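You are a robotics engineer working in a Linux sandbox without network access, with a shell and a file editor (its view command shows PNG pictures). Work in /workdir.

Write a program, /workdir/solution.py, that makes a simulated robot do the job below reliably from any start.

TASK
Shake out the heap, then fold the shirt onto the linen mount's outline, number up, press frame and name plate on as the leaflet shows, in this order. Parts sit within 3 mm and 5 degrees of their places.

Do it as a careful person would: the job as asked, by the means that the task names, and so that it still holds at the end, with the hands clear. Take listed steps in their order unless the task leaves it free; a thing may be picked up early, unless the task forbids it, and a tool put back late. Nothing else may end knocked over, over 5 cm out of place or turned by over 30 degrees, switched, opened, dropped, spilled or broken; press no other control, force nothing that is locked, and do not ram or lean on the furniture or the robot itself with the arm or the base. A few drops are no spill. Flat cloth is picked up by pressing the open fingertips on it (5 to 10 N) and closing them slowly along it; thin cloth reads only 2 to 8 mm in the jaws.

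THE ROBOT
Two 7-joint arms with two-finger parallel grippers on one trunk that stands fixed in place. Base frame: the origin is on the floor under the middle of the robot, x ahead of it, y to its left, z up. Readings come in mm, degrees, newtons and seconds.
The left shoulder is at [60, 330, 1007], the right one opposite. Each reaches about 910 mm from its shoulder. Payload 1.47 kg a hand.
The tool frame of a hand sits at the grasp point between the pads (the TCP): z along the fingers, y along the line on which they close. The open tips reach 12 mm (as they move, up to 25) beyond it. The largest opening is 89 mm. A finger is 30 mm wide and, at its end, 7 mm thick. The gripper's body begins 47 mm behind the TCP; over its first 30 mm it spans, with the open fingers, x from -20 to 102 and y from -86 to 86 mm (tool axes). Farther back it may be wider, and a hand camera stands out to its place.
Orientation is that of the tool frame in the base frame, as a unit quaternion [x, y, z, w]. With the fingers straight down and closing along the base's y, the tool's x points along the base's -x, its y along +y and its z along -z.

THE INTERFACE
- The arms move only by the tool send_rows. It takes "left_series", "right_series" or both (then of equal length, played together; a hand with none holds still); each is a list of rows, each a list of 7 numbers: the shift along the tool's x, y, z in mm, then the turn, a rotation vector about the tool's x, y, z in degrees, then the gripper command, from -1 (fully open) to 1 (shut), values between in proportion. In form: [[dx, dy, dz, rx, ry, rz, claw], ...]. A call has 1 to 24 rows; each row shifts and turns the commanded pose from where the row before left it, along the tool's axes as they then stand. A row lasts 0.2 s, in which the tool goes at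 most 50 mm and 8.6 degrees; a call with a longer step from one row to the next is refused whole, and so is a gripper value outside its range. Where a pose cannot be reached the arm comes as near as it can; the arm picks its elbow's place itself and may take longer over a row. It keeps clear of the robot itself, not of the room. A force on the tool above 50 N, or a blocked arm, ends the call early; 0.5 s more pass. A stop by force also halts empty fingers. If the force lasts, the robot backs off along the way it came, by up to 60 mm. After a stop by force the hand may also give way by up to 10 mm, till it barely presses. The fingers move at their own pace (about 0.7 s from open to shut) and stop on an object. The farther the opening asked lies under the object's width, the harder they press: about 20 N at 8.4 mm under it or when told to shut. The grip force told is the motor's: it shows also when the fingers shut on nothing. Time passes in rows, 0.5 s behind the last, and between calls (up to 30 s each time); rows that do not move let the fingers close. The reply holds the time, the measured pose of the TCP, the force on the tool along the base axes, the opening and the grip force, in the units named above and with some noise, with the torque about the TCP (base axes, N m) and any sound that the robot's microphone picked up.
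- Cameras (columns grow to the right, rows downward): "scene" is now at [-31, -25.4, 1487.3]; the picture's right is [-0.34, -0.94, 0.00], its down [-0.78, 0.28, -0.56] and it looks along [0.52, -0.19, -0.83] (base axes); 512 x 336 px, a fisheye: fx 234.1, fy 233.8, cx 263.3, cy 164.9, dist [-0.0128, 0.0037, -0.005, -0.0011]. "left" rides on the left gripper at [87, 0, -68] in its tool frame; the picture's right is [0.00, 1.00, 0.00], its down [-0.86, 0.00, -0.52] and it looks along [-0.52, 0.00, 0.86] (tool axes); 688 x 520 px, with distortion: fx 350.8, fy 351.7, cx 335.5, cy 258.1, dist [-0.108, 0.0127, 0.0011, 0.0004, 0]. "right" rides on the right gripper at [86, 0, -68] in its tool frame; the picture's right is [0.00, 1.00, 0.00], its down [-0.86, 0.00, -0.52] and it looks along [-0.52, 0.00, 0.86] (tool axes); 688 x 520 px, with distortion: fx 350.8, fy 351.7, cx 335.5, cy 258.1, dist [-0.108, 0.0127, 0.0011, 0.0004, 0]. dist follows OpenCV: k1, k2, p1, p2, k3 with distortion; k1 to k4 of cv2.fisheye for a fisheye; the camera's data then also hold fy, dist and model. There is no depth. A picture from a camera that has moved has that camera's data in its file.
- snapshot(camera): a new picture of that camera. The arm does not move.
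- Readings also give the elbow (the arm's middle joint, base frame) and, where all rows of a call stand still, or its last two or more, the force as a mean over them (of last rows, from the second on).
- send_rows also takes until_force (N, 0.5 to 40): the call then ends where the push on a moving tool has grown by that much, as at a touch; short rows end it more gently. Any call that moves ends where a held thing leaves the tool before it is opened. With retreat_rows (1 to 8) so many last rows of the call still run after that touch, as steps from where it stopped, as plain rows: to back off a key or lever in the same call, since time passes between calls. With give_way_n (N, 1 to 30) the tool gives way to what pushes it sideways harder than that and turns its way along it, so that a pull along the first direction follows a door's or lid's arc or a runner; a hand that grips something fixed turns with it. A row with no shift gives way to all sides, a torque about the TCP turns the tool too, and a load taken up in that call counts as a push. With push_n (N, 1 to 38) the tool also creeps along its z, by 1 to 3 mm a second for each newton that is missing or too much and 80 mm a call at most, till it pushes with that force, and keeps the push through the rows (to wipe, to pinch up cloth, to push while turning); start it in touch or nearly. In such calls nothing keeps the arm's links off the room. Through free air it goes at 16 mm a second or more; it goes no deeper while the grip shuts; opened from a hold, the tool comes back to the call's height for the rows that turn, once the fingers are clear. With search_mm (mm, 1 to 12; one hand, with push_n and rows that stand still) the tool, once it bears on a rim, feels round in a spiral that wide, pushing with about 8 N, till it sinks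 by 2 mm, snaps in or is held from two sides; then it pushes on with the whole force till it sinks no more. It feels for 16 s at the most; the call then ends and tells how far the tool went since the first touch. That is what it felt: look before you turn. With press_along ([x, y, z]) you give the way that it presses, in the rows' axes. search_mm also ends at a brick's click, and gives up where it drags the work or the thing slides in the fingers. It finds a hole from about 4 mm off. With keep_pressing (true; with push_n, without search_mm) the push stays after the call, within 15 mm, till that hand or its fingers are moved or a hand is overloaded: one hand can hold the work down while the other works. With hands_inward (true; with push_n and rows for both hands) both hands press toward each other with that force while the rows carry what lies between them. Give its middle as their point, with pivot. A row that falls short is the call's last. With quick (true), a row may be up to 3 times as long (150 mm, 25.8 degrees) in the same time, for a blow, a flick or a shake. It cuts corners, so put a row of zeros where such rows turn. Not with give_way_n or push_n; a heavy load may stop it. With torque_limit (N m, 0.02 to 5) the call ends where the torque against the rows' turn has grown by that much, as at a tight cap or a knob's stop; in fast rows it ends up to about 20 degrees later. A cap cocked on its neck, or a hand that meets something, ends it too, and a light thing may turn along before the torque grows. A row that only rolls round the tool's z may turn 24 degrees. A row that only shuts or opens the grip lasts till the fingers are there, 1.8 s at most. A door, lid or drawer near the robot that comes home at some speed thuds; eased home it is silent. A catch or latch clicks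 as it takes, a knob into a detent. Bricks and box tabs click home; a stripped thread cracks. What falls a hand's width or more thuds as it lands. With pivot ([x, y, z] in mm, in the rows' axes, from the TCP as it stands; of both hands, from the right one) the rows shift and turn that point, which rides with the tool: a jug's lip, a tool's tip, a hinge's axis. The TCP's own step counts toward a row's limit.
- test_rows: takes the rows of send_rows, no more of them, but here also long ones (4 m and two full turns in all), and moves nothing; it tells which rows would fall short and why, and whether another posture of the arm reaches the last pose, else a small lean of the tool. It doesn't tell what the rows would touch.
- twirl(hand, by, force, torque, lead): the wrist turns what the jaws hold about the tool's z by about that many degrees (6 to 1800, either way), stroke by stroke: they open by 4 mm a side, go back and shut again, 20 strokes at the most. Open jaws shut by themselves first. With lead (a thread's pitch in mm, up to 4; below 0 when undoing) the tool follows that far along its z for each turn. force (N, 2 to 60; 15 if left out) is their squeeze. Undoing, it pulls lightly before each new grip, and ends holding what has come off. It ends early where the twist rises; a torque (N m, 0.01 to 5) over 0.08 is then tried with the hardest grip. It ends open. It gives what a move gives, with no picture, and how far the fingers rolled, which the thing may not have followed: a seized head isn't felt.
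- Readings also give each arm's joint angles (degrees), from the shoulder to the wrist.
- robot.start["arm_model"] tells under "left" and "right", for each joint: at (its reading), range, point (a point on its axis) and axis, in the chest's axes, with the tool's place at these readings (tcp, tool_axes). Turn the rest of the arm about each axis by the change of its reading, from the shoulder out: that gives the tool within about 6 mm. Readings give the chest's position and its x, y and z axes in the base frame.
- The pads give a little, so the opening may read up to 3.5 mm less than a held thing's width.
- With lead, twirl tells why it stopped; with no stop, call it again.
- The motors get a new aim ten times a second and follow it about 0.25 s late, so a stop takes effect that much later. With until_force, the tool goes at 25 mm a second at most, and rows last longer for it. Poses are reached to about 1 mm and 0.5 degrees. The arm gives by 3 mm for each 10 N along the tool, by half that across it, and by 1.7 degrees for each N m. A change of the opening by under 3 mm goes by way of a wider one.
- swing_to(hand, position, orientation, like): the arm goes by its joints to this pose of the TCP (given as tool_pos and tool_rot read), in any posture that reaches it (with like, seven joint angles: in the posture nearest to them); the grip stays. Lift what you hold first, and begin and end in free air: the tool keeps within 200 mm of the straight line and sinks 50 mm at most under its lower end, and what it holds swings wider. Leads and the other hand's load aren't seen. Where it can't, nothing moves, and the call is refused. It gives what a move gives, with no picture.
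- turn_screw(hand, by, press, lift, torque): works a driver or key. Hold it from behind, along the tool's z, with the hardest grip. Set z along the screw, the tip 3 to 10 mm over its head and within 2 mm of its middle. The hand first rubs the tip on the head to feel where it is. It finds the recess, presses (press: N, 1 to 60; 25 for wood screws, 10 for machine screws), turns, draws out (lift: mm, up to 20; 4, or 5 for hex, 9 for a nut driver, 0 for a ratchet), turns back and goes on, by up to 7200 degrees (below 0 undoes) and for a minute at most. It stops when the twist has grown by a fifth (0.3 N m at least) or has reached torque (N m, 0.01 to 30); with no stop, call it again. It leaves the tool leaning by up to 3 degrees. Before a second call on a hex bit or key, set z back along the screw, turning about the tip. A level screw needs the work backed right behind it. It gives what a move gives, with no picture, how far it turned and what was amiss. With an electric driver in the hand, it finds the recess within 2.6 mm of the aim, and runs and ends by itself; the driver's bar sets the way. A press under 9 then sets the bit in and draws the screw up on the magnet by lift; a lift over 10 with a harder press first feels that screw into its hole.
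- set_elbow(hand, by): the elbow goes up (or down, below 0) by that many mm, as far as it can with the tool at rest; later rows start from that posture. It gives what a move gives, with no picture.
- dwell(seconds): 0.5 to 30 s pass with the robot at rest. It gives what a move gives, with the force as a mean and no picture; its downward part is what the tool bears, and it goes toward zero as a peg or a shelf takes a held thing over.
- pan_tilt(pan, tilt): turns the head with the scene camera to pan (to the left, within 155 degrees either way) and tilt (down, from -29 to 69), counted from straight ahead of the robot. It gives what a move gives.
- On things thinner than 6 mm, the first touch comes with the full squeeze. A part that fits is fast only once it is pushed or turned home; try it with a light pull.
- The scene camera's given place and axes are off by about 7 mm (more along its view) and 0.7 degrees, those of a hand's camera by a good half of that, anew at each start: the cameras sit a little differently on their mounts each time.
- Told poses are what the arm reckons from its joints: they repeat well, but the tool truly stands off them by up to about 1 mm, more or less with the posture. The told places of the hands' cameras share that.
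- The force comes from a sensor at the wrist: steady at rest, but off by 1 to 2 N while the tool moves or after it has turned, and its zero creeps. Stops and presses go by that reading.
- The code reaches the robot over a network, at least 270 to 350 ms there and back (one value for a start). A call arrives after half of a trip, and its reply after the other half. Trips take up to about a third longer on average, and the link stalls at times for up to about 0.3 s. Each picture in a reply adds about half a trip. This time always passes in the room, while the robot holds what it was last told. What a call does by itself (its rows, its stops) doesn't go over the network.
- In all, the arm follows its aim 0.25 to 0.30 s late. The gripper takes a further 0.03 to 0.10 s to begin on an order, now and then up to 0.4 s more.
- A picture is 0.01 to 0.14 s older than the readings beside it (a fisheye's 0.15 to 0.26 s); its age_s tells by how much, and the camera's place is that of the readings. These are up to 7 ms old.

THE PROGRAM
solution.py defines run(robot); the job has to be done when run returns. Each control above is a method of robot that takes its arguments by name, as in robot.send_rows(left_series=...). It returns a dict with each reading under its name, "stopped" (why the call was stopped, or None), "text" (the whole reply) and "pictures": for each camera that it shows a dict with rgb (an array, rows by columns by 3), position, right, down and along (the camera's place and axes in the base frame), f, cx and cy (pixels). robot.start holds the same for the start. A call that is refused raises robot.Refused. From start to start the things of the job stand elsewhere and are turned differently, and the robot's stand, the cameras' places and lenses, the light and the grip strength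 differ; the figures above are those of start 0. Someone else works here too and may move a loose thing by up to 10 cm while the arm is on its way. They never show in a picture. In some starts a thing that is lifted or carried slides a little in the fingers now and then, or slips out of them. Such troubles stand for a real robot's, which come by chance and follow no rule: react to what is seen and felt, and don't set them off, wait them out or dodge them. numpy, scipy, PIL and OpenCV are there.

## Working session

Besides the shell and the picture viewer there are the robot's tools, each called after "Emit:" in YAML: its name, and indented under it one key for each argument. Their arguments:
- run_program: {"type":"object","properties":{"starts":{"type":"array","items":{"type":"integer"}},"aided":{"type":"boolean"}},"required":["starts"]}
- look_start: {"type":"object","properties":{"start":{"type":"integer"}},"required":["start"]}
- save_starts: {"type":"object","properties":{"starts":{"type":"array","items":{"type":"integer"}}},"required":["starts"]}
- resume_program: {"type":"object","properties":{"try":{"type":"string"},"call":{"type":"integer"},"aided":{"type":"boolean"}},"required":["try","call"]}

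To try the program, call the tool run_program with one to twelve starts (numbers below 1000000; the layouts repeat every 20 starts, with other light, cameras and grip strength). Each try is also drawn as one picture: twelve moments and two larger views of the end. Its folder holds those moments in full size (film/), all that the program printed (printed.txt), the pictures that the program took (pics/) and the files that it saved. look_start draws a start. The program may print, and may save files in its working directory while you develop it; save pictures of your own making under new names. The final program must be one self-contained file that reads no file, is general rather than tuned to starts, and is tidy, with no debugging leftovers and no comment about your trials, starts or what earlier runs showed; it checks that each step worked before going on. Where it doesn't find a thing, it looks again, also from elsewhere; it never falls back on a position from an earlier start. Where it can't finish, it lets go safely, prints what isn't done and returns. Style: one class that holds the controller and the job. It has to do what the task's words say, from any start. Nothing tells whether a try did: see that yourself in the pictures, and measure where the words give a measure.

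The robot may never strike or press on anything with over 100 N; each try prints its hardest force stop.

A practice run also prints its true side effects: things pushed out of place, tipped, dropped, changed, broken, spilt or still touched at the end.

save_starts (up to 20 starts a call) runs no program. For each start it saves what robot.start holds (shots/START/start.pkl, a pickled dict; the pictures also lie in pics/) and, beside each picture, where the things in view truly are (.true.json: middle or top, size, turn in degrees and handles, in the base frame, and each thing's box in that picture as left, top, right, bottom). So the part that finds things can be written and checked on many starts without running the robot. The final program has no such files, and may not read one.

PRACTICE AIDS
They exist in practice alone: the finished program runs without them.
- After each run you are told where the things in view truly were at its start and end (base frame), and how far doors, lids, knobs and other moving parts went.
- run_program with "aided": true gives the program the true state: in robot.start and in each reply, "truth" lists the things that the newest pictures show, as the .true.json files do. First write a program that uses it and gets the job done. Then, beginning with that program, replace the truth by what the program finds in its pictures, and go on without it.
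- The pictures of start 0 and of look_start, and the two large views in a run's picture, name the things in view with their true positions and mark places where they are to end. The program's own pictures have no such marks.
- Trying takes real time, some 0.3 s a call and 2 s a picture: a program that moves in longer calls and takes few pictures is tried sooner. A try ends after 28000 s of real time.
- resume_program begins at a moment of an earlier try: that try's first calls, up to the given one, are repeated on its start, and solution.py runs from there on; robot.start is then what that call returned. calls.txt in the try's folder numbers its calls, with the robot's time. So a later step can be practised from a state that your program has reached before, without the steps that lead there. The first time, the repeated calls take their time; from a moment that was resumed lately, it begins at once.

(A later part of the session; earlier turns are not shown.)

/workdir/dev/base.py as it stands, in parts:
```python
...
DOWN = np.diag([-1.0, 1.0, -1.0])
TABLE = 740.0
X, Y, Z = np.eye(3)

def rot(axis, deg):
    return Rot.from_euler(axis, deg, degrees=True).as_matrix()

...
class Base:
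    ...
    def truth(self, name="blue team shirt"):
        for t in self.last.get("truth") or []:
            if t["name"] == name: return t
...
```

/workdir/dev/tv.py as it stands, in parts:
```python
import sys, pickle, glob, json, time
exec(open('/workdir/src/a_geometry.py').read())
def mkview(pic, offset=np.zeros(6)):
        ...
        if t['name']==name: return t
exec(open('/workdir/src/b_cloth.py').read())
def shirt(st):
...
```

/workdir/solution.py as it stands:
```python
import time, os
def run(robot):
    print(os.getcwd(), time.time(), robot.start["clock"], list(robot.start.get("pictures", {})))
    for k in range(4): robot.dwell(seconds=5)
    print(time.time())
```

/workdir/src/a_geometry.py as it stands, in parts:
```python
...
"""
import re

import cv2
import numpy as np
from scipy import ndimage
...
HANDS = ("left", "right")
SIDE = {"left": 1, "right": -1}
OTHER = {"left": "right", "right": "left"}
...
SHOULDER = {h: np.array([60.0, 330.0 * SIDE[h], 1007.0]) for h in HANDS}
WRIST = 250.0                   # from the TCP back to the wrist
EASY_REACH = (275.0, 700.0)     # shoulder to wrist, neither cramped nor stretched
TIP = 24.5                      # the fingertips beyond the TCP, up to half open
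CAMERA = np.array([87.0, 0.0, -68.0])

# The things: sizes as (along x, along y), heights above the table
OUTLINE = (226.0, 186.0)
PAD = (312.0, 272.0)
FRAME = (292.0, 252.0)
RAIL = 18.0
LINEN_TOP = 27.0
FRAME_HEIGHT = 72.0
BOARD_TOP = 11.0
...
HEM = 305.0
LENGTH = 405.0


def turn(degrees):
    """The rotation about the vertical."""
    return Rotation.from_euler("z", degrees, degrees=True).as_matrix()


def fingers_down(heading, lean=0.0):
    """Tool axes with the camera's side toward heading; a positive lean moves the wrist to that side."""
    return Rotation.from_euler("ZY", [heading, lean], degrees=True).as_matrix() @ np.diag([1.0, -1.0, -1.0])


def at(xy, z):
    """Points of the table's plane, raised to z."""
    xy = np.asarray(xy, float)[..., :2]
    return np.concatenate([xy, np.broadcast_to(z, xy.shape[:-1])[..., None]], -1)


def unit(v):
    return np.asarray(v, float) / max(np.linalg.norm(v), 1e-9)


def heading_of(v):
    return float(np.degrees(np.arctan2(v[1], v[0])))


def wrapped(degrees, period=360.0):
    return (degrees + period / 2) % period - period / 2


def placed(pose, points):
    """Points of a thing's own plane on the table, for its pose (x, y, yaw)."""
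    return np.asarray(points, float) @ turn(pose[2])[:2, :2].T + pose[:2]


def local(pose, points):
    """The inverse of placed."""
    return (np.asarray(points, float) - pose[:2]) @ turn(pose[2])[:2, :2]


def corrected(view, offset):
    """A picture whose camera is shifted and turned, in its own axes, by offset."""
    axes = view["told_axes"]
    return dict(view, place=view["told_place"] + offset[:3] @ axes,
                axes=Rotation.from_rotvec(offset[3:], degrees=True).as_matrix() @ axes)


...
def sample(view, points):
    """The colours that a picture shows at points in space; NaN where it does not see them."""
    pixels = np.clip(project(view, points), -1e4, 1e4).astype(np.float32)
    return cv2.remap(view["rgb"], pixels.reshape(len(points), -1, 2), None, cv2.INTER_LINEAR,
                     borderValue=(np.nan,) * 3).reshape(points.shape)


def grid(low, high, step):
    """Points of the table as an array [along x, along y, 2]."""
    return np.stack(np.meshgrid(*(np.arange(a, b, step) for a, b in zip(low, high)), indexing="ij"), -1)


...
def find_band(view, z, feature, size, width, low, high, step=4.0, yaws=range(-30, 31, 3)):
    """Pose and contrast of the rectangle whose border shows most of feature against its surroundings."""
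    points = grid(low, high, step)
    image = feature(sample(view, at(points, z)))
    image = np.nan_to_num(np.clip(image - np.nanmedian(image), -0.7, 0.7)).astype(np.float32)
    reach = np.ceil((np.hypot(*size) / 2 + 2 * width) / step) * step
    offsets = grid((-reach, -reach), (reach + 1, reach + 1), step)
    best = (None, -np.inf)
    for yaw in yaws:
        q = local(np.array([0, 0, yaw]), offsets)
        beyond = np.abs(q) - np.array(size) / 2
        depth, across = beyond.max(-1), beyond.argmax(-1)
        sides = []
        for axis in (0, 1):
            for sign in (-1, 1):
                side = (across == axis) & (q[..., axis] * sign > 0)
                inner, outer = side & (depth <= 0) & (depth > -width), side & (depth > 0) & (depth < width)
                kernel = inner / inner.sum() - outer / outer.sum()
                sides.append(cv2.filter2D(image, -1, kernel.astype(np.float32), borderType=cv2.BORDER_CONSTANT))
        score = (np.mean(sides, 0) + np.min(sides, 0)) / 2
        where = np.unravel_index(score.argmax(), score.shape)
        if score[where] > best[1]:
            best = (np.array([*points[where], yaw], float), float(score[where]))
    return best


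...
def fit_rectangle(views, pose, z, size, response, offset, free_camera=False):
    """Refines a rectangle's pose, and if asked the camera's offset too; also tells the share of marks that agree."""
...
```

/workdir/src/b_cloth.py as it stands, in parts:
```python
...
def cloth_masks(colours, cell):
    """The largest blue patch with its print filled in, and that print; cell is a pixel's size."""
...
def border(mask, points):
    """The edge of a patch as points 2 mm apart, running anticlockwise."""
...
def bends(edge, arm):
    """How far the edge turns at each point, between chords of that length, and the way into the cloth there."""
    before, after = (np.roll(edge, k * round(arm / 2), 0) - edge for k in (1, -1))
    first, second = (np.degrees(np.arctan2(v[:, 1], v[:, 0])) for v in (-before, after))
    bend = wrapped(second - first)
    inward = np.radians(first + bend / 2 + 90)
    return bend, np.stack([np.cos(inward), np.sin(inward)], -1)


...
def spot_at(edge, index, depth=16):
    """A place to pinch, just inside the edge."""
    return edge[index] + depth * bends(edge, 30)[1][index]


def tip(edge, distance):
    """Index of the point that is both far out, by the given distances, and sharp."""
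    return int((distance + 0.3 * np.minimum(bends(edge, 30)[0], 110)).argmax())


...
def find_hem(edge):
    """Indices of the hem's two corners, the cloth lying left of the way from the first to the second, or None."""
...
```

View /tmp/a.png

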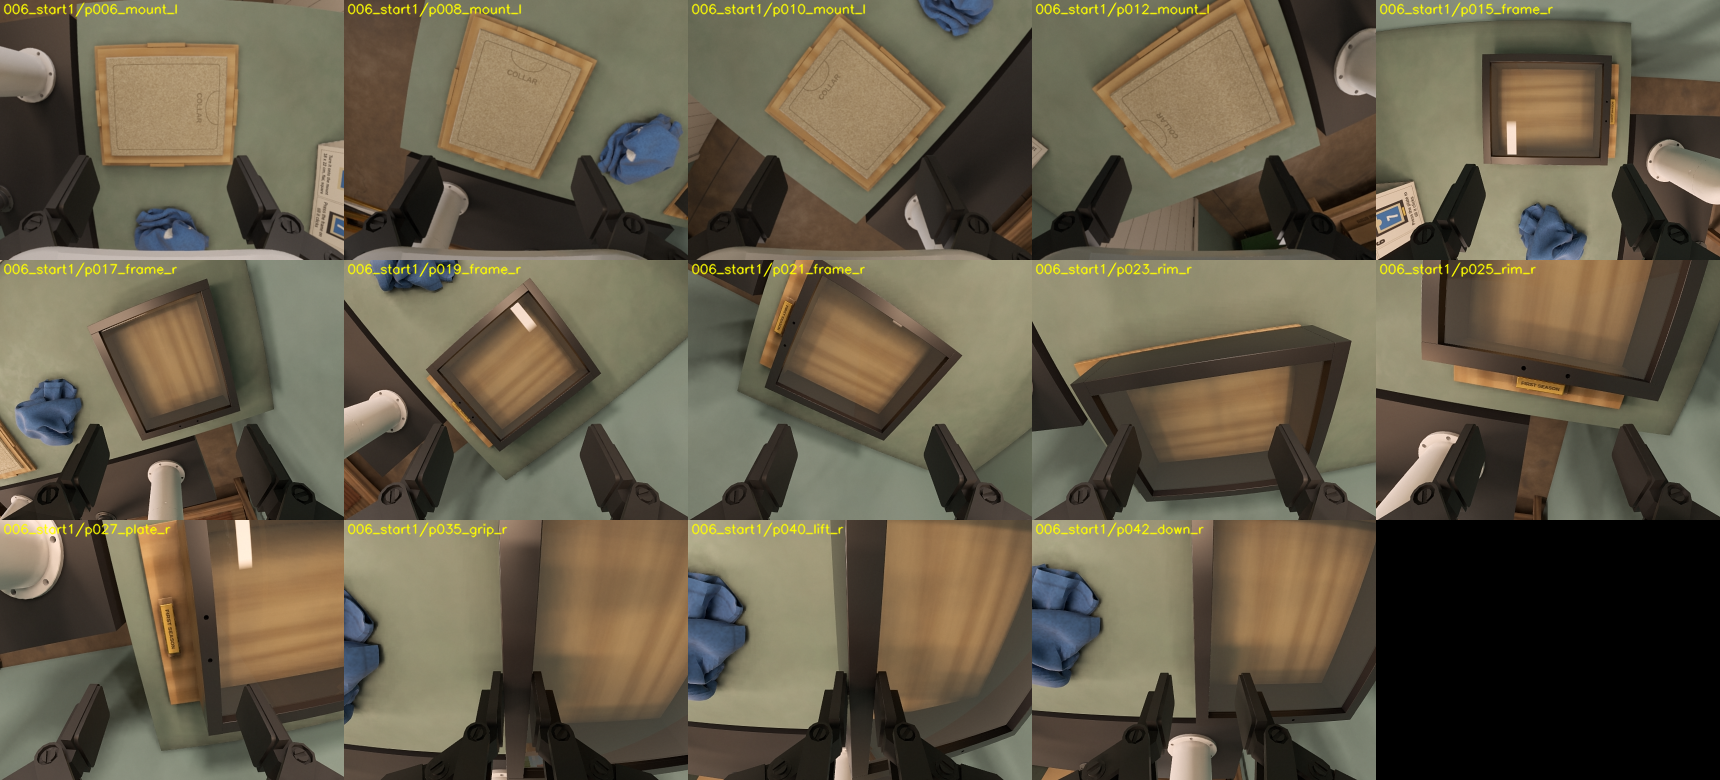

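```bash
cd /workdir; df -h . | tail -1; python3 - <<'E'
s=open('src/a_geometry.py').read()
s=s.replace("import re\n\nimport cv2","import re\nfrom collections import namedtuple\n\nimport cv2")
s=s.replace('''OUTLINE = (226.0, 186.0)
''','''TABLE = 740.0
DESK = ((170.0, -900.0), (766.0, 640.0))    # the part of the table in front of the leaflet
OUTLINE = (226.0, 186.0)
LINEN = (256.0, 216.0)
''')
s=s.replace("LINEN_TOP = 27.0\n","PAD_TOP = 18.0\nLINEN_TOP = 27.0\n")
s=s.replace('''LENGTH = 405.0
''','''LENGTH = 405.0
FOLDED = (220.0, 180.0)

Pose = namedtuple("Pose", "place heading lean gap")
Cloth = namedtuple("Cloth", "edge points print")


class Mishap(Exception):
    """A step went wrong and has to be begun again."""
''')
s=s.replace('''def heading_of(v):
    return float(np.degrees(np.arctan2(v[1], v[0])))
''','''def heading_of(v):
    return np.degrees(np.arctan2(v[..., 1], v[..., 0]))


def toward(heading):
    return np.array([np.cos(np.radians(heading)), np.sin(np.radians(heading))])
''')
s=s.replace('''    return Rotation.from_euler("ZY", [heading, lean], degrees=True).as_matrix() @ np.diag([1.0, -1.0, -1.0])''','''    return Rotation.from_euler("ZY", np.stack([heading, lean], -1), degrees=True).as_matrix() * [1, -1, -1]''')
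s=s.replace('''def corrected(view''','''def beyond(pose, size, points):
    """How far points lie outside a rectangle; below 0 within it."""
    return (np.abs(local(pose, points)) - np.array(size) / 2).max(-1)


def corrected(view''')
s=s.replace('''        beyond = np.abs(q) - np.array(size) / 2
        depth, across = beyond.max(-1), beyond.argmax(-1)''','''        past = np.abs(q) - np.array(size) / 2
        depth, across = past.max(-1), past.argmax(-1)''')
open('src/a_geometry.py','w').write(s)
s=open('src/b_cloth.py').read()
s=s.replace('''    first, second = (np.degrees(np.arctan2(v[:, 1], v[:, 0])) for v in (-before, after))
    bend = wrapped(second - first)
    inward = np.radians(first + bend / 2 + 90)
    return bend, np.stack([np.cos(inward), np.sin(inward)], -1)''','''    bend = wrapped(heading_of(after) - heading_of(-before))
    return bend, toward(heading_of(-before) + bend / 2 + 90).T''')
s+='''

def fit_body(edge, pose, width, length):
    """Refines the pose of a straight-sided end of the cloth; its x runs from the end's middle along the cloth.

    Also tells the width, and how far the end and the sides stray from straight lines.
    """
    def errors(values, end, sides):
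        q = local(values[:3], edge)
        return np.concatenate([0.5 * q[end, 0], np.abs(q[sides, 1]) - values[3] / 2])

    values = np.array([*pose, width])
    for slack in (40, 25):
        q = local(values[:3], edge)
        end = (np.abs(q[:, 0]) < slack) & (np.abs(q[:, 1]) < values[3] / 2 - 25)
        sides = (q[:, 0] > 30) & (q[:, 0] < length) & (np.abs(q[:, 1]) > values[3] / 4)
        if end.sum() < 20 or sides.sum() < 40:
            return values[:3], 0.0, np.inf
        values = least_squares(errors, values, args=(end, sides), loss="soft_l1", f_scale=3).x
    return values[:3], values[3], np.percentile(np.abs(errors(values, end, sides)), 90)
'''
open('src/b_cloth.py','w').write(s)
E
cat > src/c_control.py <<'E'


class ShirtFramer:
    """Drives the two arms through the whole job."""

    def __init__(self, robot):
        self.robot = robot
        self.reading = robot.start
        self.aim, self.sent = {}, {}
        self.queue, self.busy = [], set()
        self.offset = {camera: np.zeros(6) for camera in (*HANDS, "scene")}
        self.grip_turn = {}
        self.table = TABLE
        self.mount = self.frame = self.lane = None

    # ---- Moving

    def call(self, control, **arguments):
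        self.reading = getattr(self.robot, control)(**arguments)

    def measured(self, hand):
        return np.array(self.reading[hand + "_tool_pos"]), Rotation.from_quat(self.reading[hand + "_tool_rot"]).as_matrix()

    def holds(self, hand):
        return self.aim[hand].gap == 0 and self.reading[hand + "_finger_gap"] > 1.2

    def plan(self, goals, speed=45.0, rows=1):
        """Queues a straight move of the hands in goals; speed is in mm a row."""
        for hand, goal in goals.items():
            now = self.aim[hand]
            swivel = np.hypot(goal.heading - now.heading, goal.lean - now.lean)
            rows = max(rows, np.linalg.norm(goal.place - now.place) / speed, swivel / max(8.0, speed / 6))
        rows = int(np.ceil(rows - 1e-6))
        for k in range(1, rows + 1):
            self.queue.append(self.aim | {hand: Pose(*(a + (b - a) * k / rows for a, b in zip(self.aim[hand], goal)))
                                          for hand, goal in goals.items()})
        self.aim.update(goals)
        self.busy.update(goals)

    def row(self, hand, pose):
        place, axes = self.sent[hand]
        self.sent[hand] = pose.place, fingers_down(pose.heading, pose.lean)
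        twist = Rotation.from_matrix(axes.T @ self.sent[hand][1]).as_rotvec(degrees=True)
        return [float(v) for v in (*(pose.place - place) @ axes, *twist, np.clip(1 - pose.gap / 44.5, -1, 1))]

    def play(self, **options):
        """Runs the queued moves, and tells whether a touch that was asked for ended them."""
        steps, hands = self.queue, self.busy
        self.queue, self.busy = [], set()
        for first in range(0, len(steps), 24):
            series = {hand + "_series": [self.row(hand, step[hand]) for step in steps[first:first + 24]] for hand in hands}
            rows = np.array(list(series.values()))
            shift, twist = np.linalg.norm(rows[..., :3], axis=-1), np.linalg.norm(rows[..., 3:6], axis=-1)
            quick = {"quick": True} if shift.max() > 49.9 or twist.max() > 8.55 else {}
            self.call("send_rows", **series, **quick, **options)
            stopped = self.reading["stopped"]
            astray = max(np.linalg.norm(self.measured(hand)[0] - self.sent[hand][0]) for hand in hands)
            at_rest = shift[:, -1].max() < 13 and twist[:, -1].max() < 3
            if stopped or options or at_rest or "short by" in self.reading["text"]:
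                self.sent.update({hand: self.measured(hand) for hand in hands})
            if stopped or options or astray > 25:
                for hand in hands:
                    self.take_up_pose(hand)
            if stopped and "as much as was asked" in stopped:
                return True
            if (stopped and "search_mm" not in options) or (astray > 25 and not options):
                raise Mishap(stopped or "a place was out of reach")
        return False

    def move(self, goals, speed=45.0, rows=1, **options):
        self.plan(goals, speed, rows)
        return self.play(**options)

    def take_up_pose(self, hand):
        """Goes on from where the hand really is."""
        place, axes = self.sent[hand] = self.measured(hand)
        heading = wrapped(heading_of(axes[:, 1]) + 90)
        lean = np.degrees(np.arctan2(-axes[:2, 2] @ toward(heading), -axes[2, 2]))
        self.aim[hand] = Pose(place, heading, lean, self.aim[hand].gap)

    def shifted(self, hands, by=0.0, **changes):
        return {hand: self.aim[hand]._replace(place=self.aim[hand].place + by, **changes) for hand in hands}

    def ground(self, xy):
        """The height of what stands on the table at these points."""
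        height = PAD_TOP * (beyond(self.mount, PAD, xy) < 0) + (LINEN_TOP - PAD_TOP) * (beyond(self.mount, LINEN, xy) < 0)
        return self.table + np.where(beyond(self.frame, FRAME, xy) < 0, BOARD_TOP + FRAME_HEIGHT, height)

    def reach(self, hand, tips, heading=None, lean=0.0, gap=None, most=35):
        """The pose with the fingertips at tips, as near the wished angles as the arm's reach and the frame allow."""
        heading = 90.0 * SIDE[hand] if heading is None else heading
        swivels, leans = grid((-75, -most), (76, most + 1), 2.5).reshape(-1, 2).T
        headings = wrapped(heading + swivels)
        axes = fingers_down(headings, leans)
        places = tips - TIP * axes[..., 2]
        arm = places - WRIST * axes[..., 2] - SHOULDER[hand]
        span = np.linalg.norm(arm, axis=-1)
        twist = np.abs(headings - heading_of(arm))
        body = places[:, None] + np.einsum("nij,kj->nki", axes, BODY)
        clash = np.minimum(10 - beyond(self.frame, FRAME, body[..., :2]), self.table + BOARD_TOP + FRAME_HEIGHT + 10 - body[..., 2])
        cost = (np.abs(leans - lean) + np.abs(swivels) + np.abs(span - np.clip(span, *EASY_REACH))
                + 3 * np.maximum(twist - 145, 0) + 3 * np.maximum(clash.max(1), 0))
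        best = cost.argmin()
        return Pose(places[best], headings[best], leans[best], self.aim[hand].gap if gap is None else gap)

    def tips(self, hand):
        pose = self.aim[hand]
        return pose.place + TIP * fingers_down(pose.heading, pose.lean)[:, 2]

    def resting(self, hands):
        """Poses beside the work, out of the cameras' way."""
        return {hand: Pose(np.array([400.0, 400.0 * SIDE[hand] + self.lane / 2, self.table + 380]), 90.0 * SIDE[hand], 0.0, 45.0)
                for hand in hands}

    def unfold_arms(self):
        for hand in HANDS:
            pose = self.aim[hand] = Pose(np.array([400.0, 330.0 * SIDE[hand], 1150.0]), 90.0 * SIDE[hand], 0.0, 89.0)
            self.sent[hand] = pose.place, fingers_down(pose.heading, pose.lean)
            self.call("swing_to", hand=hand, position=pose.place.tolist(), like=[10, -20, 0, 110, 0, 90, 95],
                      orientation=Rotation.from_matrix(self.sent[hand][1]).as_quat().tolist())
        self.call("pan_tilt", pan=-8, tilt=52)

    # ---- Looking

    def look(self, camera):
        picture = self.robot.snapshot(camera=camera)["pictures"][camera]
        u, _, v = np.linalg.svd(np.array([picture[axis] for axis in ("right", "down", "along")]))
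        view = dict(picture, rgb=np.asarray(picture["rgb"], np.float32), told_place=np.array(picture["position"]), told_axes=u @ v)
        return corrected(view, self.offset[camera])

    def look_down(self, hand, xy, height, heading=0.0, others=None):
        """A picture from a hand's camera straight above xy."""
        pose = Pose(at(xy, self.table + height) - fingers_down(heading, -18.0) @ CAMERA, heading, -18.0, 89.0)
        self.plan({hand: pose} | (others or {}), 100)
        self.move({hand: pose}, rows=2)
        return self.look(hand)

    def calibrate(self, hand, pose, z, size, response):
        """Finds how a hand's camera sits, from turned views of a rectangle, and that rectangle's pose."""
        rise = z - self.table
        views = [self.look_down(hand, pose, rise + height, heading * SIDE[hand])
                 for heading, height in ((90, 430), (10, 320), (-70, 400))]
        pose, offset, agreement = fit_rectangle(views, pose, z, size, response, np.zeros(6), free_camera=True)
        if agreement < 0.5:
            raise Mishap("the mount or the frame is not clearly seen")
        self.offset[hand] = offset
        return pose

    def search(self, hand, places, z, feature, size, width, least):
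        """Looks down at these places in turn till a rectangle shows."""
        for xy in places:
            view = self.look_down(hand, xy, 500, 0.0)
            pose, contrast = find_band(view, z, feature, size, width, np.subtract(xy, 290), np.add(xy, 290))
            if contrast > least:
                return pose
        raise Mishap("the mount or the frame is not found")

    def survey(self):
        """Finds the mount, the frame and the free lane between them, and calibrates the hands' cameras."""
        seen = find_band(self.look("scene"), self.table + PAD_TOP, warmth, PAD, 24, (100, -150), (800, 700))[0]
        mount = self.search("left", [seen[:2], (420, 150), (420, 350)], self.table + PAD_TOP, warmth, PAD, 24, 0.05)
        self.mount = self.calibrate("left", mount, self.table + LINEN_TOP, OUTLINE, dark_line)
        rim = self.table + BOARD_TOP + FRAME_HEIGHT
        frame = self.search("right", [(420, mount[1] - away) for away in (680, 560, 780)], rim, darkness, FRAME, RAIL, 0.2)
        self.frame = self.calibrate("right", frame, rim, FRAME, dark_to_light)
        self.lane = (self.mount[1] - PAD[1] / 2 + self.frame[1] + FRAME[1] / 2) / 2 + 10
        self.move(self.resting(HANDS), 100)
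E
cat > src/d_shirt.py <<'E'

    # ---- Handling cloth

    def trace(self, view, low, high):
        """The shirt as a picture shows it between two corners on the table."""
        points = grid(np.maximum(low, DESK[0]), np.minimum(high, DESK[1]), 2.0)
        cloth, printed = cloth_masks(sample(view, at(points, self.ground(points) + 3)), 2.0)
        return Cloth(border(cloth, points), points[cloth], points[printed]) if cloth.sum() > 400 else None

    def see_shirt(self, xy, height=520):
        """Looks down at the shirt, expected at xy, from above its middle."""
        for attempt in range(4):
            xy = np.clip(xy, (330, -550), (520, 450))
            hand = "left" if xy[1] > 0 else "right"
            view = self.look_down(hand, xy, height, others=self.resting([OTHER[hand]]))
            cloth = self.trace(view, xy - 450, xy + 450) or self.trace(self.look("scene"), *DESK)
            if cloth is None:
                xy = np.array([420, self.lane + 300 * (-1) ** attempt])
                continue
            middle = (cloth.edge.min(0) + cloth.edge.max(0)) / 2
            if attempt > 1 or np.all(np.abs(np.clip(middle, (330, -550), (520, 450)) - xy) < (60, 130)):
                return cloth
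            xy = middle
        raise Mishap("the shirt is not found")

    def see_hanging(self, hands):
        """How far the shirt seems to hang below the hands, and the area of print that faces the robot."""
        top = np.mean([self.tips(hand) for hand in hands], 0)
        plane = grid((top[1] - 200, self.table + 20), (top[1] + 200, top[2]), 3.0)
        cloth, printed = cloth_masks(sample(self.look("scene"), np.insert(plane, 0, top[0], axis=-1)), 3.0)
        if not cloth.any():
            raise Mishap("the shirt did not come up")
        return top[2] - plane[cloth][:, 1].min(), 9 * printed.sum()

    def pinch(self, spots, headings=None, gap=40.0, lean=0.0, force=6):
        """Presses the open fingertips on the cloth and closes them slowly."""
        poses = {}
        for hand, spot in spots.items():
            floor = self.ground(spot + grid((-20, -20), (21, 21), 20)).max()
            pose = self.reach(hand, at(spot, floor + 6), (headings or {}).get(hand), lean, gap)
            poses[hand] = pose._replace(place=pose.place + Z * FINGER / 2 * abs(np.sin(np.radians(pose.lean))))
        self.plan({hand: pose._replace(place=pose.place + 110 * Z) for hand, pose in poses.items()}, 90)
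        self.plan({hand: pose._replace(place=pose.place + 12 * Z) for hand, pose in poses.items()})
        self.move(poses)
        self.plan(poses, rows=2)
        self.plan(self.shifted(spots, gap=0.0), rows=4)
        self.move(self.shifted(spots), push_n=force)
        if not all(self.holds(hand) for hand in spots):
            raise Mishap("the fingers closed on nothing")

    def pinch_pair(self, left, right, gap=40.0, lean=0.0):
        """Pinches two places, closing across the line between them."""
        spots, across = {"left": left, "right": right}, heading_of(left - right)
        headings = {"left": wrapped(across), "right": wrapped(across + 180)}
        for hand, spot in spots.items():
            if abs(headings[hand] - heading_of(spot - SHOULDER[hand][:2])) > 175:
                headings[hand] = wrapped(headings[hand] + 180)
        self.pinch(spots, headings, gap, lean)
        self.grip_turn = {hand: wrapped(self.aim[hand].heading - across) for hand in HANDS}

    def in_line(self, middle, height, span, across=90.0, lean=0.0):
        """Poses for both hands that hold an edge; across is the heading from the right hand to the left."""
        return {hand: self.reach(hand, at(middle + SIDE[hand] * span / 2 * toward(across), self.table + height),
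                                 wrapped(across + self.grip_turn[hand]), lean, most=55) for hand in HANDS}

    def span(self):
        return np.linalg.norm(self.tips("left") - self.tips("right"))

    def shake(self, hands, rise):
        for by in (rise, -rise, rise, -rise):
            self.plan(self.shifted(hands, by * Z), 140)
        self.move(self.shifted(hands), rows=2)

    def release(self, hands, away=(0.0, 0.0)):
        """Opens the fingers, giving way so that they do not push the cloth, and lifts them off."""
        self.plan(self.shifted(hands, at(away, 0.0), gap=32.0), rows=2)
        self.plan(self.shifted(hands, at(away, 25.0)), 15)
        self.plan(self.shifted(hands, 110 * Z), 55)

    def let_go(self):
        """Puts down whatever cloth is held and takes the hands away."""
        self.queue, self.busy = [], set()
        for hand in HANDS:
            self.take_up_pose(hand)
        high = [hand for hand in HANDS if self.holds(hand) and self.tips(hand)[2] > self.table + 130]
        if len(high) == 1:
            self.plan({high[0]: self.reach(high[0], at((430, self.lane), self.table + 110))} | self.resting([OTHER[high[0]]]))
        elif high:
            self.plan({hand: self.reach(hand, at(self.tips(hand), self.table + 130)) for hand in HANDS})
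        self.release(HANDS)
        self.move(self.resting(HANDS), 90)

    # ---- Shaking out

    def pick_tip(self, edge, distance):
        """The spot to pinch at the edge's farthest corner that the fingers can get at."""
        hampered = (np.abs(beyond(self.frame, FRAME, edge)) < 30) | (edge[:, 0] > DESK[1][0] - 45) | (edge[:, 0] < DESK[0][0] + 50)
        return spot_at(edge, tip(edge, distance - 300 * hampered))

    def dangle(self, hand):
        """Shakes the shirt in one hand, then trails it on the table; the other hand pinches its lowest corner."""
        side, other = SIDE[hand], OTHER[hand]
        under = np.array([430.0, side * max(side * self.lane - 150, -130)])
        self.plan(self.shifted([hand], 180 * Z), 70)
        self.plan({hand: self.reach(hand, at(under, self.table + 600), lean=45, most=60)} | self.resting([other]), 80)
        self.shake([hand], -130)
        length = self.see_hanging([hand])[0] - 35
        end = under + (0, side * 300)
        self.plan({hand: self.reach(hand, at(under, self.table + length + 20), lean=35, most=60)}, 70)
        self.plan({hand: self.reach(hand, at(end, self.table + max(length - 230, 120)), lean=15)}, 55)
        self.plan({other: self.reach(other, at(under, self.table + 240), gap=89.0)}, 100)
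        self.move(self.shifted([other]))
        cloth = self.trace(self.look(other), under - 260, under + 260)
        if cloth is None:
            raise Mishap("the shirt's lowest corner is not seen")
        self.pinch({other: self.pick_tip(cloth.edge, -side * cloth.edge[:, 1])})
        return length

    def untangle(self, cloth):
        """Passes the shirt from hand to hand by its lowest corner, till both hold it at its full length."""
        spot = self.pick_tip(cloth.edge, np.linalg.norm(cloth.edge - cloth.points.mean(0), axis=1))
        hand = "left" if spot[1] > self.lane / 2 else "right"
        self.plan(self.resting([OTHER[hand]]), 100)
        self.pinch({hand: spot})
        for passes in range(5):
            if self.dangle(hand) > 425 - 15 * max(passes - 2, 0) or passes == 4:
                break
            self.plan(self.shifted([hand], gap=50.0), rows=2)
            self.plan(self.shifted([hand], (0, 60 * SIDE[hand], 50)) | self.shifted([OTHER[hand]], 60 * Z), 80)
            hand = OTHER[hand]
        self.grip_turn = {"left": 0.0, "right": 180.0}

    def stretch_and_lay(self):
        """Pulls the two held corners apart, shakes the shirt and draws it out on the table."""
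        span = self.span()
        self.plan({hand: self.shifted([hand], Z * max(self.table + 150 - self.aim[hand].place[2], 0))[hand] for hand in HANDS}, 60)
        self.plan(self.in_line((360, self.lane), 410, span, lean=20), 70)
        self.move(self.shifted(HANDS))
        self.move({hand: self.shifted([hand], SIDE[hand] * (540 - span) / 2 * Y)[hand] for hand in HANDS}, 10, until_force=3)
        span = self.span() - 8
        self.plan(self.in_line((360, self.lane), 410, span, lean=20))
        self.shake(HANDS, 120)
        self.plan(self.in_line((250, self.lane), 360, span, lean=20), 60)
        self.plan(self.in_line((615, self.lane), 110, span), 60)
        self.plan(self.in_line((640, self.lane), 20, span - 20))
        self.release(HANDS)

    def pinch_far_corners(self, cloth):
        """Pinches the corner that hung lowest and the held one farthest from it, if these lie far enough apart."""
        edge = cloth.edge
        ends = [self.pick_tip(edge, side * edge[:, 1] + edge[:, 0] / 2) for side in (1, -1)]
        depth = (edge - ends[0]) @ toward(heading_of(ends[0] - ends[1]) + 90)
        apart = np.max([np.linalg.norm(edge - end, axis=1) for end in ends], 0)
        low = self.pick_tip(edge, apart - 1000 * (depth < 0.7 * depth.max()))
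        far = max(ends, key=lambda end: np.linalg.norm(end - low))
        if depth.max() < 150 or np.linalg.norm(far - low) < 340:
            return False
        self.pinch_pair(*sorted([low, far], key=lambda spot: -spot[1]))
        return True

    def hem_spots(self, edge, hem):
        first, second = edge[list(hem)]
        along = unit(second - first)
        inward = toward(heading_of(along) + 90)
        return first + 18 * along + 14 * inward, second - 18 * along + 14 * inward

    def hang_by_hem(self, left, right):
        """Lifts the shirt by its hem and shakes it; tells whether the number faces the robot."""
        self.pinch_pair(left, right)
        span = np.linalg.norm(left - right)
        self.plan(self.shifted(HANDS, 150 * Z), 60)
        self.plan(self.in_line((400, self.lane), 470, span, lean=10), 70)
        self.shake(HANDS, 110)
        return self.see_hanging(HANDS)[1] > 500

    def swap_hands(self):
        """Lays the hem down lengthwise, and gives the places where each hand takes the other's corner."""
        span, rim = self.span(), self.mount[1] - PAD[1] / 2
        self.plan(self.in_line((430, rim), 470, span, 45.0), 70)
        self.plan(self.in_line((450, rim + 110), 380, span, 0.0), 70)
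        self.plan(self.in_line((450, rim - 170), 20, span, 0.0), 60)
        self.release(HANDS, (0, -8))
        edge = self.see_shirt(np.array([450, rim - 50])).edge
        hem = find_hem(edge)
        if hem is None:
            raise Mishap("the hem is not seen")
        return sorted(self.hem_spots(edge, hem), key=lambda spot: spot[0])

    def lay_face_down(self):
        """Draws the hanging shirt out on the table, the collar toward the robot."""
        span = self.span()
        self.plan(self.in_line((215, self.lane), 430, span, lean=10), 50)
        self.plan(self.shifted(HANDS), rows=2)
        self.plan(self.in_line((665, self.lane), 45, span), self.lay_speed)
        self.plan(self.in_line((680, self.lane), 15, span), 20)
        self.release(HANDS, (8, 0))

    def flat_pose(self, cloth):
        """The pose of the hem, if the shirt lies spread out face down in the lane."""
        far = np.percentile(cloth.points[:, 0], 98)
        guess = (far + 8, cloth.points[cloth.points[:, 0] > far - 150, 1].mean(), 180.0)
        pose, width, stray = fit_body(cloth.edge, guess, HEM, 200)
        q = local(pose, cloth.edge)
        spread = abs(width - HEM) < 25 and stray < 12 and q[np.abs(q[:, 1]) < 100, 0].max() > LENGTH - 30
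        return pose if spread and len(cloth.print) < 100 and abs(pose[2] - 180) < 15 else None

    def shake_out(self):
        """Brings the shirt from any state to lie flat; gives its outline and the pose of its hem."""
        where, done = np.array([420, self.lane]), []
        for _ in range(14):
            cloth = self.see_shirt(where)
            where, pose, hem = np.array([490, self.lane]), self.flat_pose(cloth), find_hem(cloth.edge)
            if pose is not None:
                return cloth, pose
            if hem is not None and done[-3:] != ["hem"] * 3:
                done.append("hem")
                if self.hang_by_hem(*sorted(self.hem_spots(cloth.edge, hem), key=lambda spot: -spot[1])):
                    self.hang_by_hem(*self.swap_hands())
                self.lay_face_down()
                continue
            if done and done[-1] != "hem" and done[-2:] != ["corners"] * 2 and self.pinch_far_corners(cloth):
                done.append("corners")
            else:
                done.append("untangle")
                self.untangle(cloth)
            self.stretch_and_lay()
        raise Mishap("the shirt does not come to lie flat")

    # ---- Folding

    def fold_over(self, targets, rest=12.0):
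        """Carries pinched edges over in an arc, sets them down and lets go."""
        starts = {hand: self.aim[hand] for hand in targets}
        ends = {hand: self.reach(hand, at(target, self.ground(target) + rest), starts[hand].heading, starts[hand].lean)
                for hand, target in targets.items()}
        way = np.mean([unit((ends[hand].place - starts[hand].place)[:2]) for hand in targets], 0)
        for part, height in ((0.12, 0.5), (0.4, 0.9), (0.65, 0.85), (0.9, 0.45), (1.0, 0.0)):
            goals = {}
            for hand, start in starts.items():
                pose = Pose(*(a + (b - a) * part for a, b in zip(start, ends[hand])))
                rise = height * (10 + 0.35 * np.linalg.norm(ends[hand].place - start.place))
                goals[hand] = pose._replace(place=pose.place + rise * Z)
            self.plan(goals, 35)
        self.release(targets, 5 * way)

    def fold_side(self, cloth, pose, side):
        """Folds a sleeve and its side in; side is 1 for the one on the robot's left."""
        hand = "left" if side > 0 else "right"
        q = local(pose, cloth.edge) * (1, -side)
        spots = [spot_at(cloth.edge, tip(cloth.edge, q[:, 1] + 0.3 * q[:, 0] - 1000 * (q[:, 0] < 220))),
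                 placed(pose, (30, -side * (q[q[:, 0] < 60, 1].max() - 14)))]
        targets = [placed(pose, local(pose, spot) * (1, -1) - (0, side * (FOLDED[1] + 4))) for spot in spots]
        heading = self.side_heading
        if self.two_handed:
            self.pinch({OTHER[hand]: spots[0], hand: spots[1]}, None if heading is None else {hand: heading})
            self.fold_over({OTHER[hand]: targets[0], hand: targets[1]})
        else:
            self.plan(self.resting([OTHER[hand]]), 100)
            for spot, target in zip(spots, targets):
                self.pinch({hand: spot}, None if heading is None else {hand: heading})
                self.fold_over({hand: target})

    def fold_hem(self, cloth, pose):
        """Folds the hem up to the collar."""
        pose, width, _ = fit_body(cloth.edge, pose, FOLDED[1], 350)
        q = local(pose, cloth.edge)
        length = np.percentile(q[q[:, 0] > 300, 0], 80)
        spots = {hand: np.array([16.0, -SIDE[hand] * (width / 2 - 28)]) for hand in HANDS}
        self.pinch_pair(*(placed(pose, spots[hand]) for hand in HANDS), lean=12)
        self.fold_over({hand: placed(pose, (length - 24, spot[1])) for hand, spot in spots.items()}, 18)
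        return pose

    def turn_onto_mount(self, cloth, pose):
        """Lifts the folded shirt by its collar end and lays it on the mount, number up."""
        q = local(pose, cloth.edge)
        back = np.percentile(q[:, 0], 92)
        middle = (q[:, 1].min() + q[:, 1].max()) / 2
        pose, width, _ = fit_body(cloth.edge, (*placed(pose, (back, middle)), pose[2] - 180), FOLDED[1], 170)
        length = np.percentile(local(pose, cloth.edge)[:, 0], 92)
        inset, span = self.collar_inset, width - 56
        self.pinch_pair(*(placed(pose, (inset, SIDE[hand] * span / 2)) for hand in HANDS), gap=self.collar_gap, lean=12)
        across = 90 + self.mount[2]
        self.plan(self.in_line(placed(pose, (70, 0)), 130, span, lean=12), 35)
        self.plan(self.in_line(placed(pose, (150, 0)), length + 70, span, lean=12), 35)
        self.plan(self.in_line(placed(self.mount, (-length / 2 - 40, 0)), LINEN_TOP + length + 30, span, across, 12), 35)
        self.move(self.shifted(HANDS), rows=3)
        self.see_hanging(HANDS)
        self.plan(self.in_line(placed(self.mount, (length / 2 - inset - 40, 0)), LINEN_TOP + 70, span, across, 12), 30)
        self.plan(self.in_line(placed(self.mount, (length / 2 - inset, 0)), LINEN_TOP + 12, span, across, 12), 20)
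        self.release(HANDS, (5, 0))

    def fold(self, cloth, pose):
        for side in (-1, 1):
            self.fold_side(cloth, pose, side)
            cloth = self.see_shirt(placed(pose, (LENGTH / 2, 0)))
        pose = self.fold_hem(cloth, pose)
        self.turn_onto_mount(self.see_shirt(placed(pose, (0.75 * LENGTH, 0)), 400), pose)
        self.see_shirt(self.mount[:2], 400)

    def run(self):
        self.unfold_arms()
        self.survey()
        for _ in range(6):
            try:
                self.fold(*self.shake_out())
                break
            except Mishap as mishap:
                self.note(mishap)
                self.let_go()
E
sed -i 's/^CAMERA = np.array(\[87.0, 0.0, -68.0\])/FINGER = 30.0                   # its width\nCAMERA = np.array([87.0, 0.0, -68.0])\nBODY = np.array([[x, y * s, -47.0] for x, y in ((102, 25), (20, 70), (-20, 70)) for s in (1, -1)])/' src/a_geometry.py
cat > dev/hooks.py <<'E'


# ======== development hooks ========
import os, time, pickle, traceback
class Dev(ShirtFramer):
    CAP = 1e9
    def __init__(self, robot):
        super().__init__(robot)
        m = re.search(r"start(\d+)", os.getcwd())
        self.sid = int(m.group(1)) if m else -1
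        self.logf, self.t0, self.k, self.stack, self.truth = open("log.txt", "a"), time.time(), 0, [], {}
        for name in dir(ShirtFramer):
            if name[0] != "_" and name not in QUIET and callable(getattr(ShirtFramer, name)):
                setattr(self, name, self.traced(name, getattr(self, name)))
    def note(self, *a): print(*a, file=self.logf, flush=True)
    def brief(self, v):
        if isinstance(v, Cloth): return f"Cloth(A={len(v.points)*4/100:.0f},print={len(v.print)*4})"
        if isinstance(v, np.ndarray): return str(np.round(v, 1).tolist()) if v.size < 13 else f"arr{v.shape}"
        if isinstance(v, dict): return "view" if "rgb" in v else "{" + ",".join(f"{k}:{self.brief(x)}" for k, x in v.items()) + "}"
        if isinstance(v, (list, tuple)): return "(" + ",".join(map(self.brief, v)) + ")"
        if isinstance(v, float): return f"{v:.1f}"
        return getattr(v, "__name__", None) or str(v)
    def traced(self, name, f):
        def g(*a, **kw):
            self.note(" " * len(self.stack) + f"> {name}{self.brief(a)} {self.brief(kw) if kw else ''}"); self.stack.append(name)
            try: r = f(*a, **kw)
            except Mishap as e:
                self.note(" " * len(self.stack) + f"! {name}: {e}"); raise
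            finally: self.stack.pop()
            if r is not None: self.note(" " * len(self.stack) + f"< {name} = {self.brief(r)}")
            return r
        return g
    def keep(self, r):
        for t in r.get("truth") or []: self.truth[t["name"]] = t
    def call(self, control, **kw):
        if time.time() - self.t0 > self.CAP:
            self.note("TIME CAP"); raise SystemExit
        super().call(control, **kw); self.k += 1
        r = self.reading; self.keep(r)
        opts = {k: v for k, v in kw.items() if "series" not in k and k not in ("orientation", "like")}
        n = max([len(v) for k, v in kw.items() if "series" in k] + [0])
        s = f"      #{self.k} {control} {n} {self.brief(opts)} t={r['clock']} real={time.time()-self.t0:.0f}"
        for h in HANDS:
            if h + "_series" in kw:
                p = np.array(r[h + "_tool_pos"]); a = self.aim[h]
                s += f"\n         {h[0]} {np.round(p).astype(int).tolist()} h{a.heading:.0f} l{a.lean:.0f} e{np.round(p - self.sent[h][0],1).tolist()} F{r[h+'_force']} g{r[h+'_finger_gap']}/{r[h+'_finger_force']:.0f} q{np.round(r[h+'_joint angles']).astype(int).tolist()} el{np.round(r[h+'_elbow']).astype(int).tolist()}"
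        extra = [l for l in r["text"].split("\n") if not re.match(r"(clock|left_|right_|chest|head|left joints|right joints)", l)]
        if extra: s += "\n         TEXT " + " | ".join(extra)[:400]
        self.note(s)
    def look(self, camera):
        snap = self.robot.snapshot
        class Tap:
            def snapshot(_, camera):
                self.shot = snap(camera=camera); return self.shot
        robot, self.robot = self.robot, Tap()
        try: view = super().look(camera)
        finally: self.robot = robot
        self.k += 1; self.keep(self.shot)
        tag = "-".join([s for s in self.stack if s not in ("run", "look_down", "see_shirt", "see_hanging")][-1:])
        name = f"p{self.k:03d}_{tag}_{camera[0]}"
        cv2.imwrite(name + ".png", np.asarray(self.shot["pictures"][camera]["rgb"])[:, :, ::-1])
        pickle.dump(dict(view={k: v for k, v in view.items() if k != "rgb"}, truth=self.shot.get("truth"), aim={h: tuple(p) for h, p in self.aim.items()},
                         mount=self.mount, frame=self.frame, lane=self.lane, table=self.table, offset=self.offset), open(name + ".pkl", "wb"))
        t = [t for t in self.shot.get("truth") or [] if t["name"] == "blue team shirt"]
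        self.note("      pic", name, *([np.array(t[0]["own_corners"] + [t[0]["neck"]]).astype(int).tolist(), {k: v for k, v in t[0].items() if k not in ("name", "centre", "corners", "own_corners", "neck", "box")}] if t else []))
        return view
    def film(self, tag):
        self.stack.append(tag); self.look("scene"); self.stack.pop()
QUIET = "call measured holds plan row play move take_up_pose shifted ground reach tips resting look look_down in_line span trace shake release hem_spots note".split()
def run(robot):
    job = Trial(robot)
    try: job.run()
    except SystemExit: pass
    except Exception:
        job.note(traceback.format_exc()); print("CRASH")
E
cat > dev/build.sh <<'E'
#!/bin/sh
# usage: build.sh trialfile
cd /workdir; cat src/[a-y]_*.py dev/hooks.py "$1" > solution.py; python3 -m py_compile solution.py && wc -l solution.py
E
chmod +x dev/build.sh
cat > dev/t1.py <<'E'
class Trial(Dev):
    CAP = 4500
    def __init__(self, robot):
        super().__init__(robot)
        i = STARTS.index(self.sid) if self.sid in STARTS else 0
        self.two_handed = i % 2 == 0
        self.side_heading = None if i % 4 < 2 else 0.0
        self.lay_speed = (50, 75, 110)[i % 3]
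        self.collar_inset, self.collar_gap = ((20, 50.0), (28, 66.0))[(i // 2 + i // 4) % 2]
        self.note("variant", self.two_handed, self.side_heading, self.lay_speed, self.collar_inset, self.collar_gap)
    def release(self, hands, away=(0.0, 0.0)):
        if self.stack and self.stack[-1] in ("fold_over", "turn_onto_mount"):
            self.play(); self.film("held")
        super().release(hands, away)
STARTS = [0, 1, 2, 5, 6, 7, 8, 9, 11, 13, 16, 19]
E
dev/build.sh dev/t1.py
```

```text
/dev/vda        252G  2.2G   79G   3% /
895 solution.py
```

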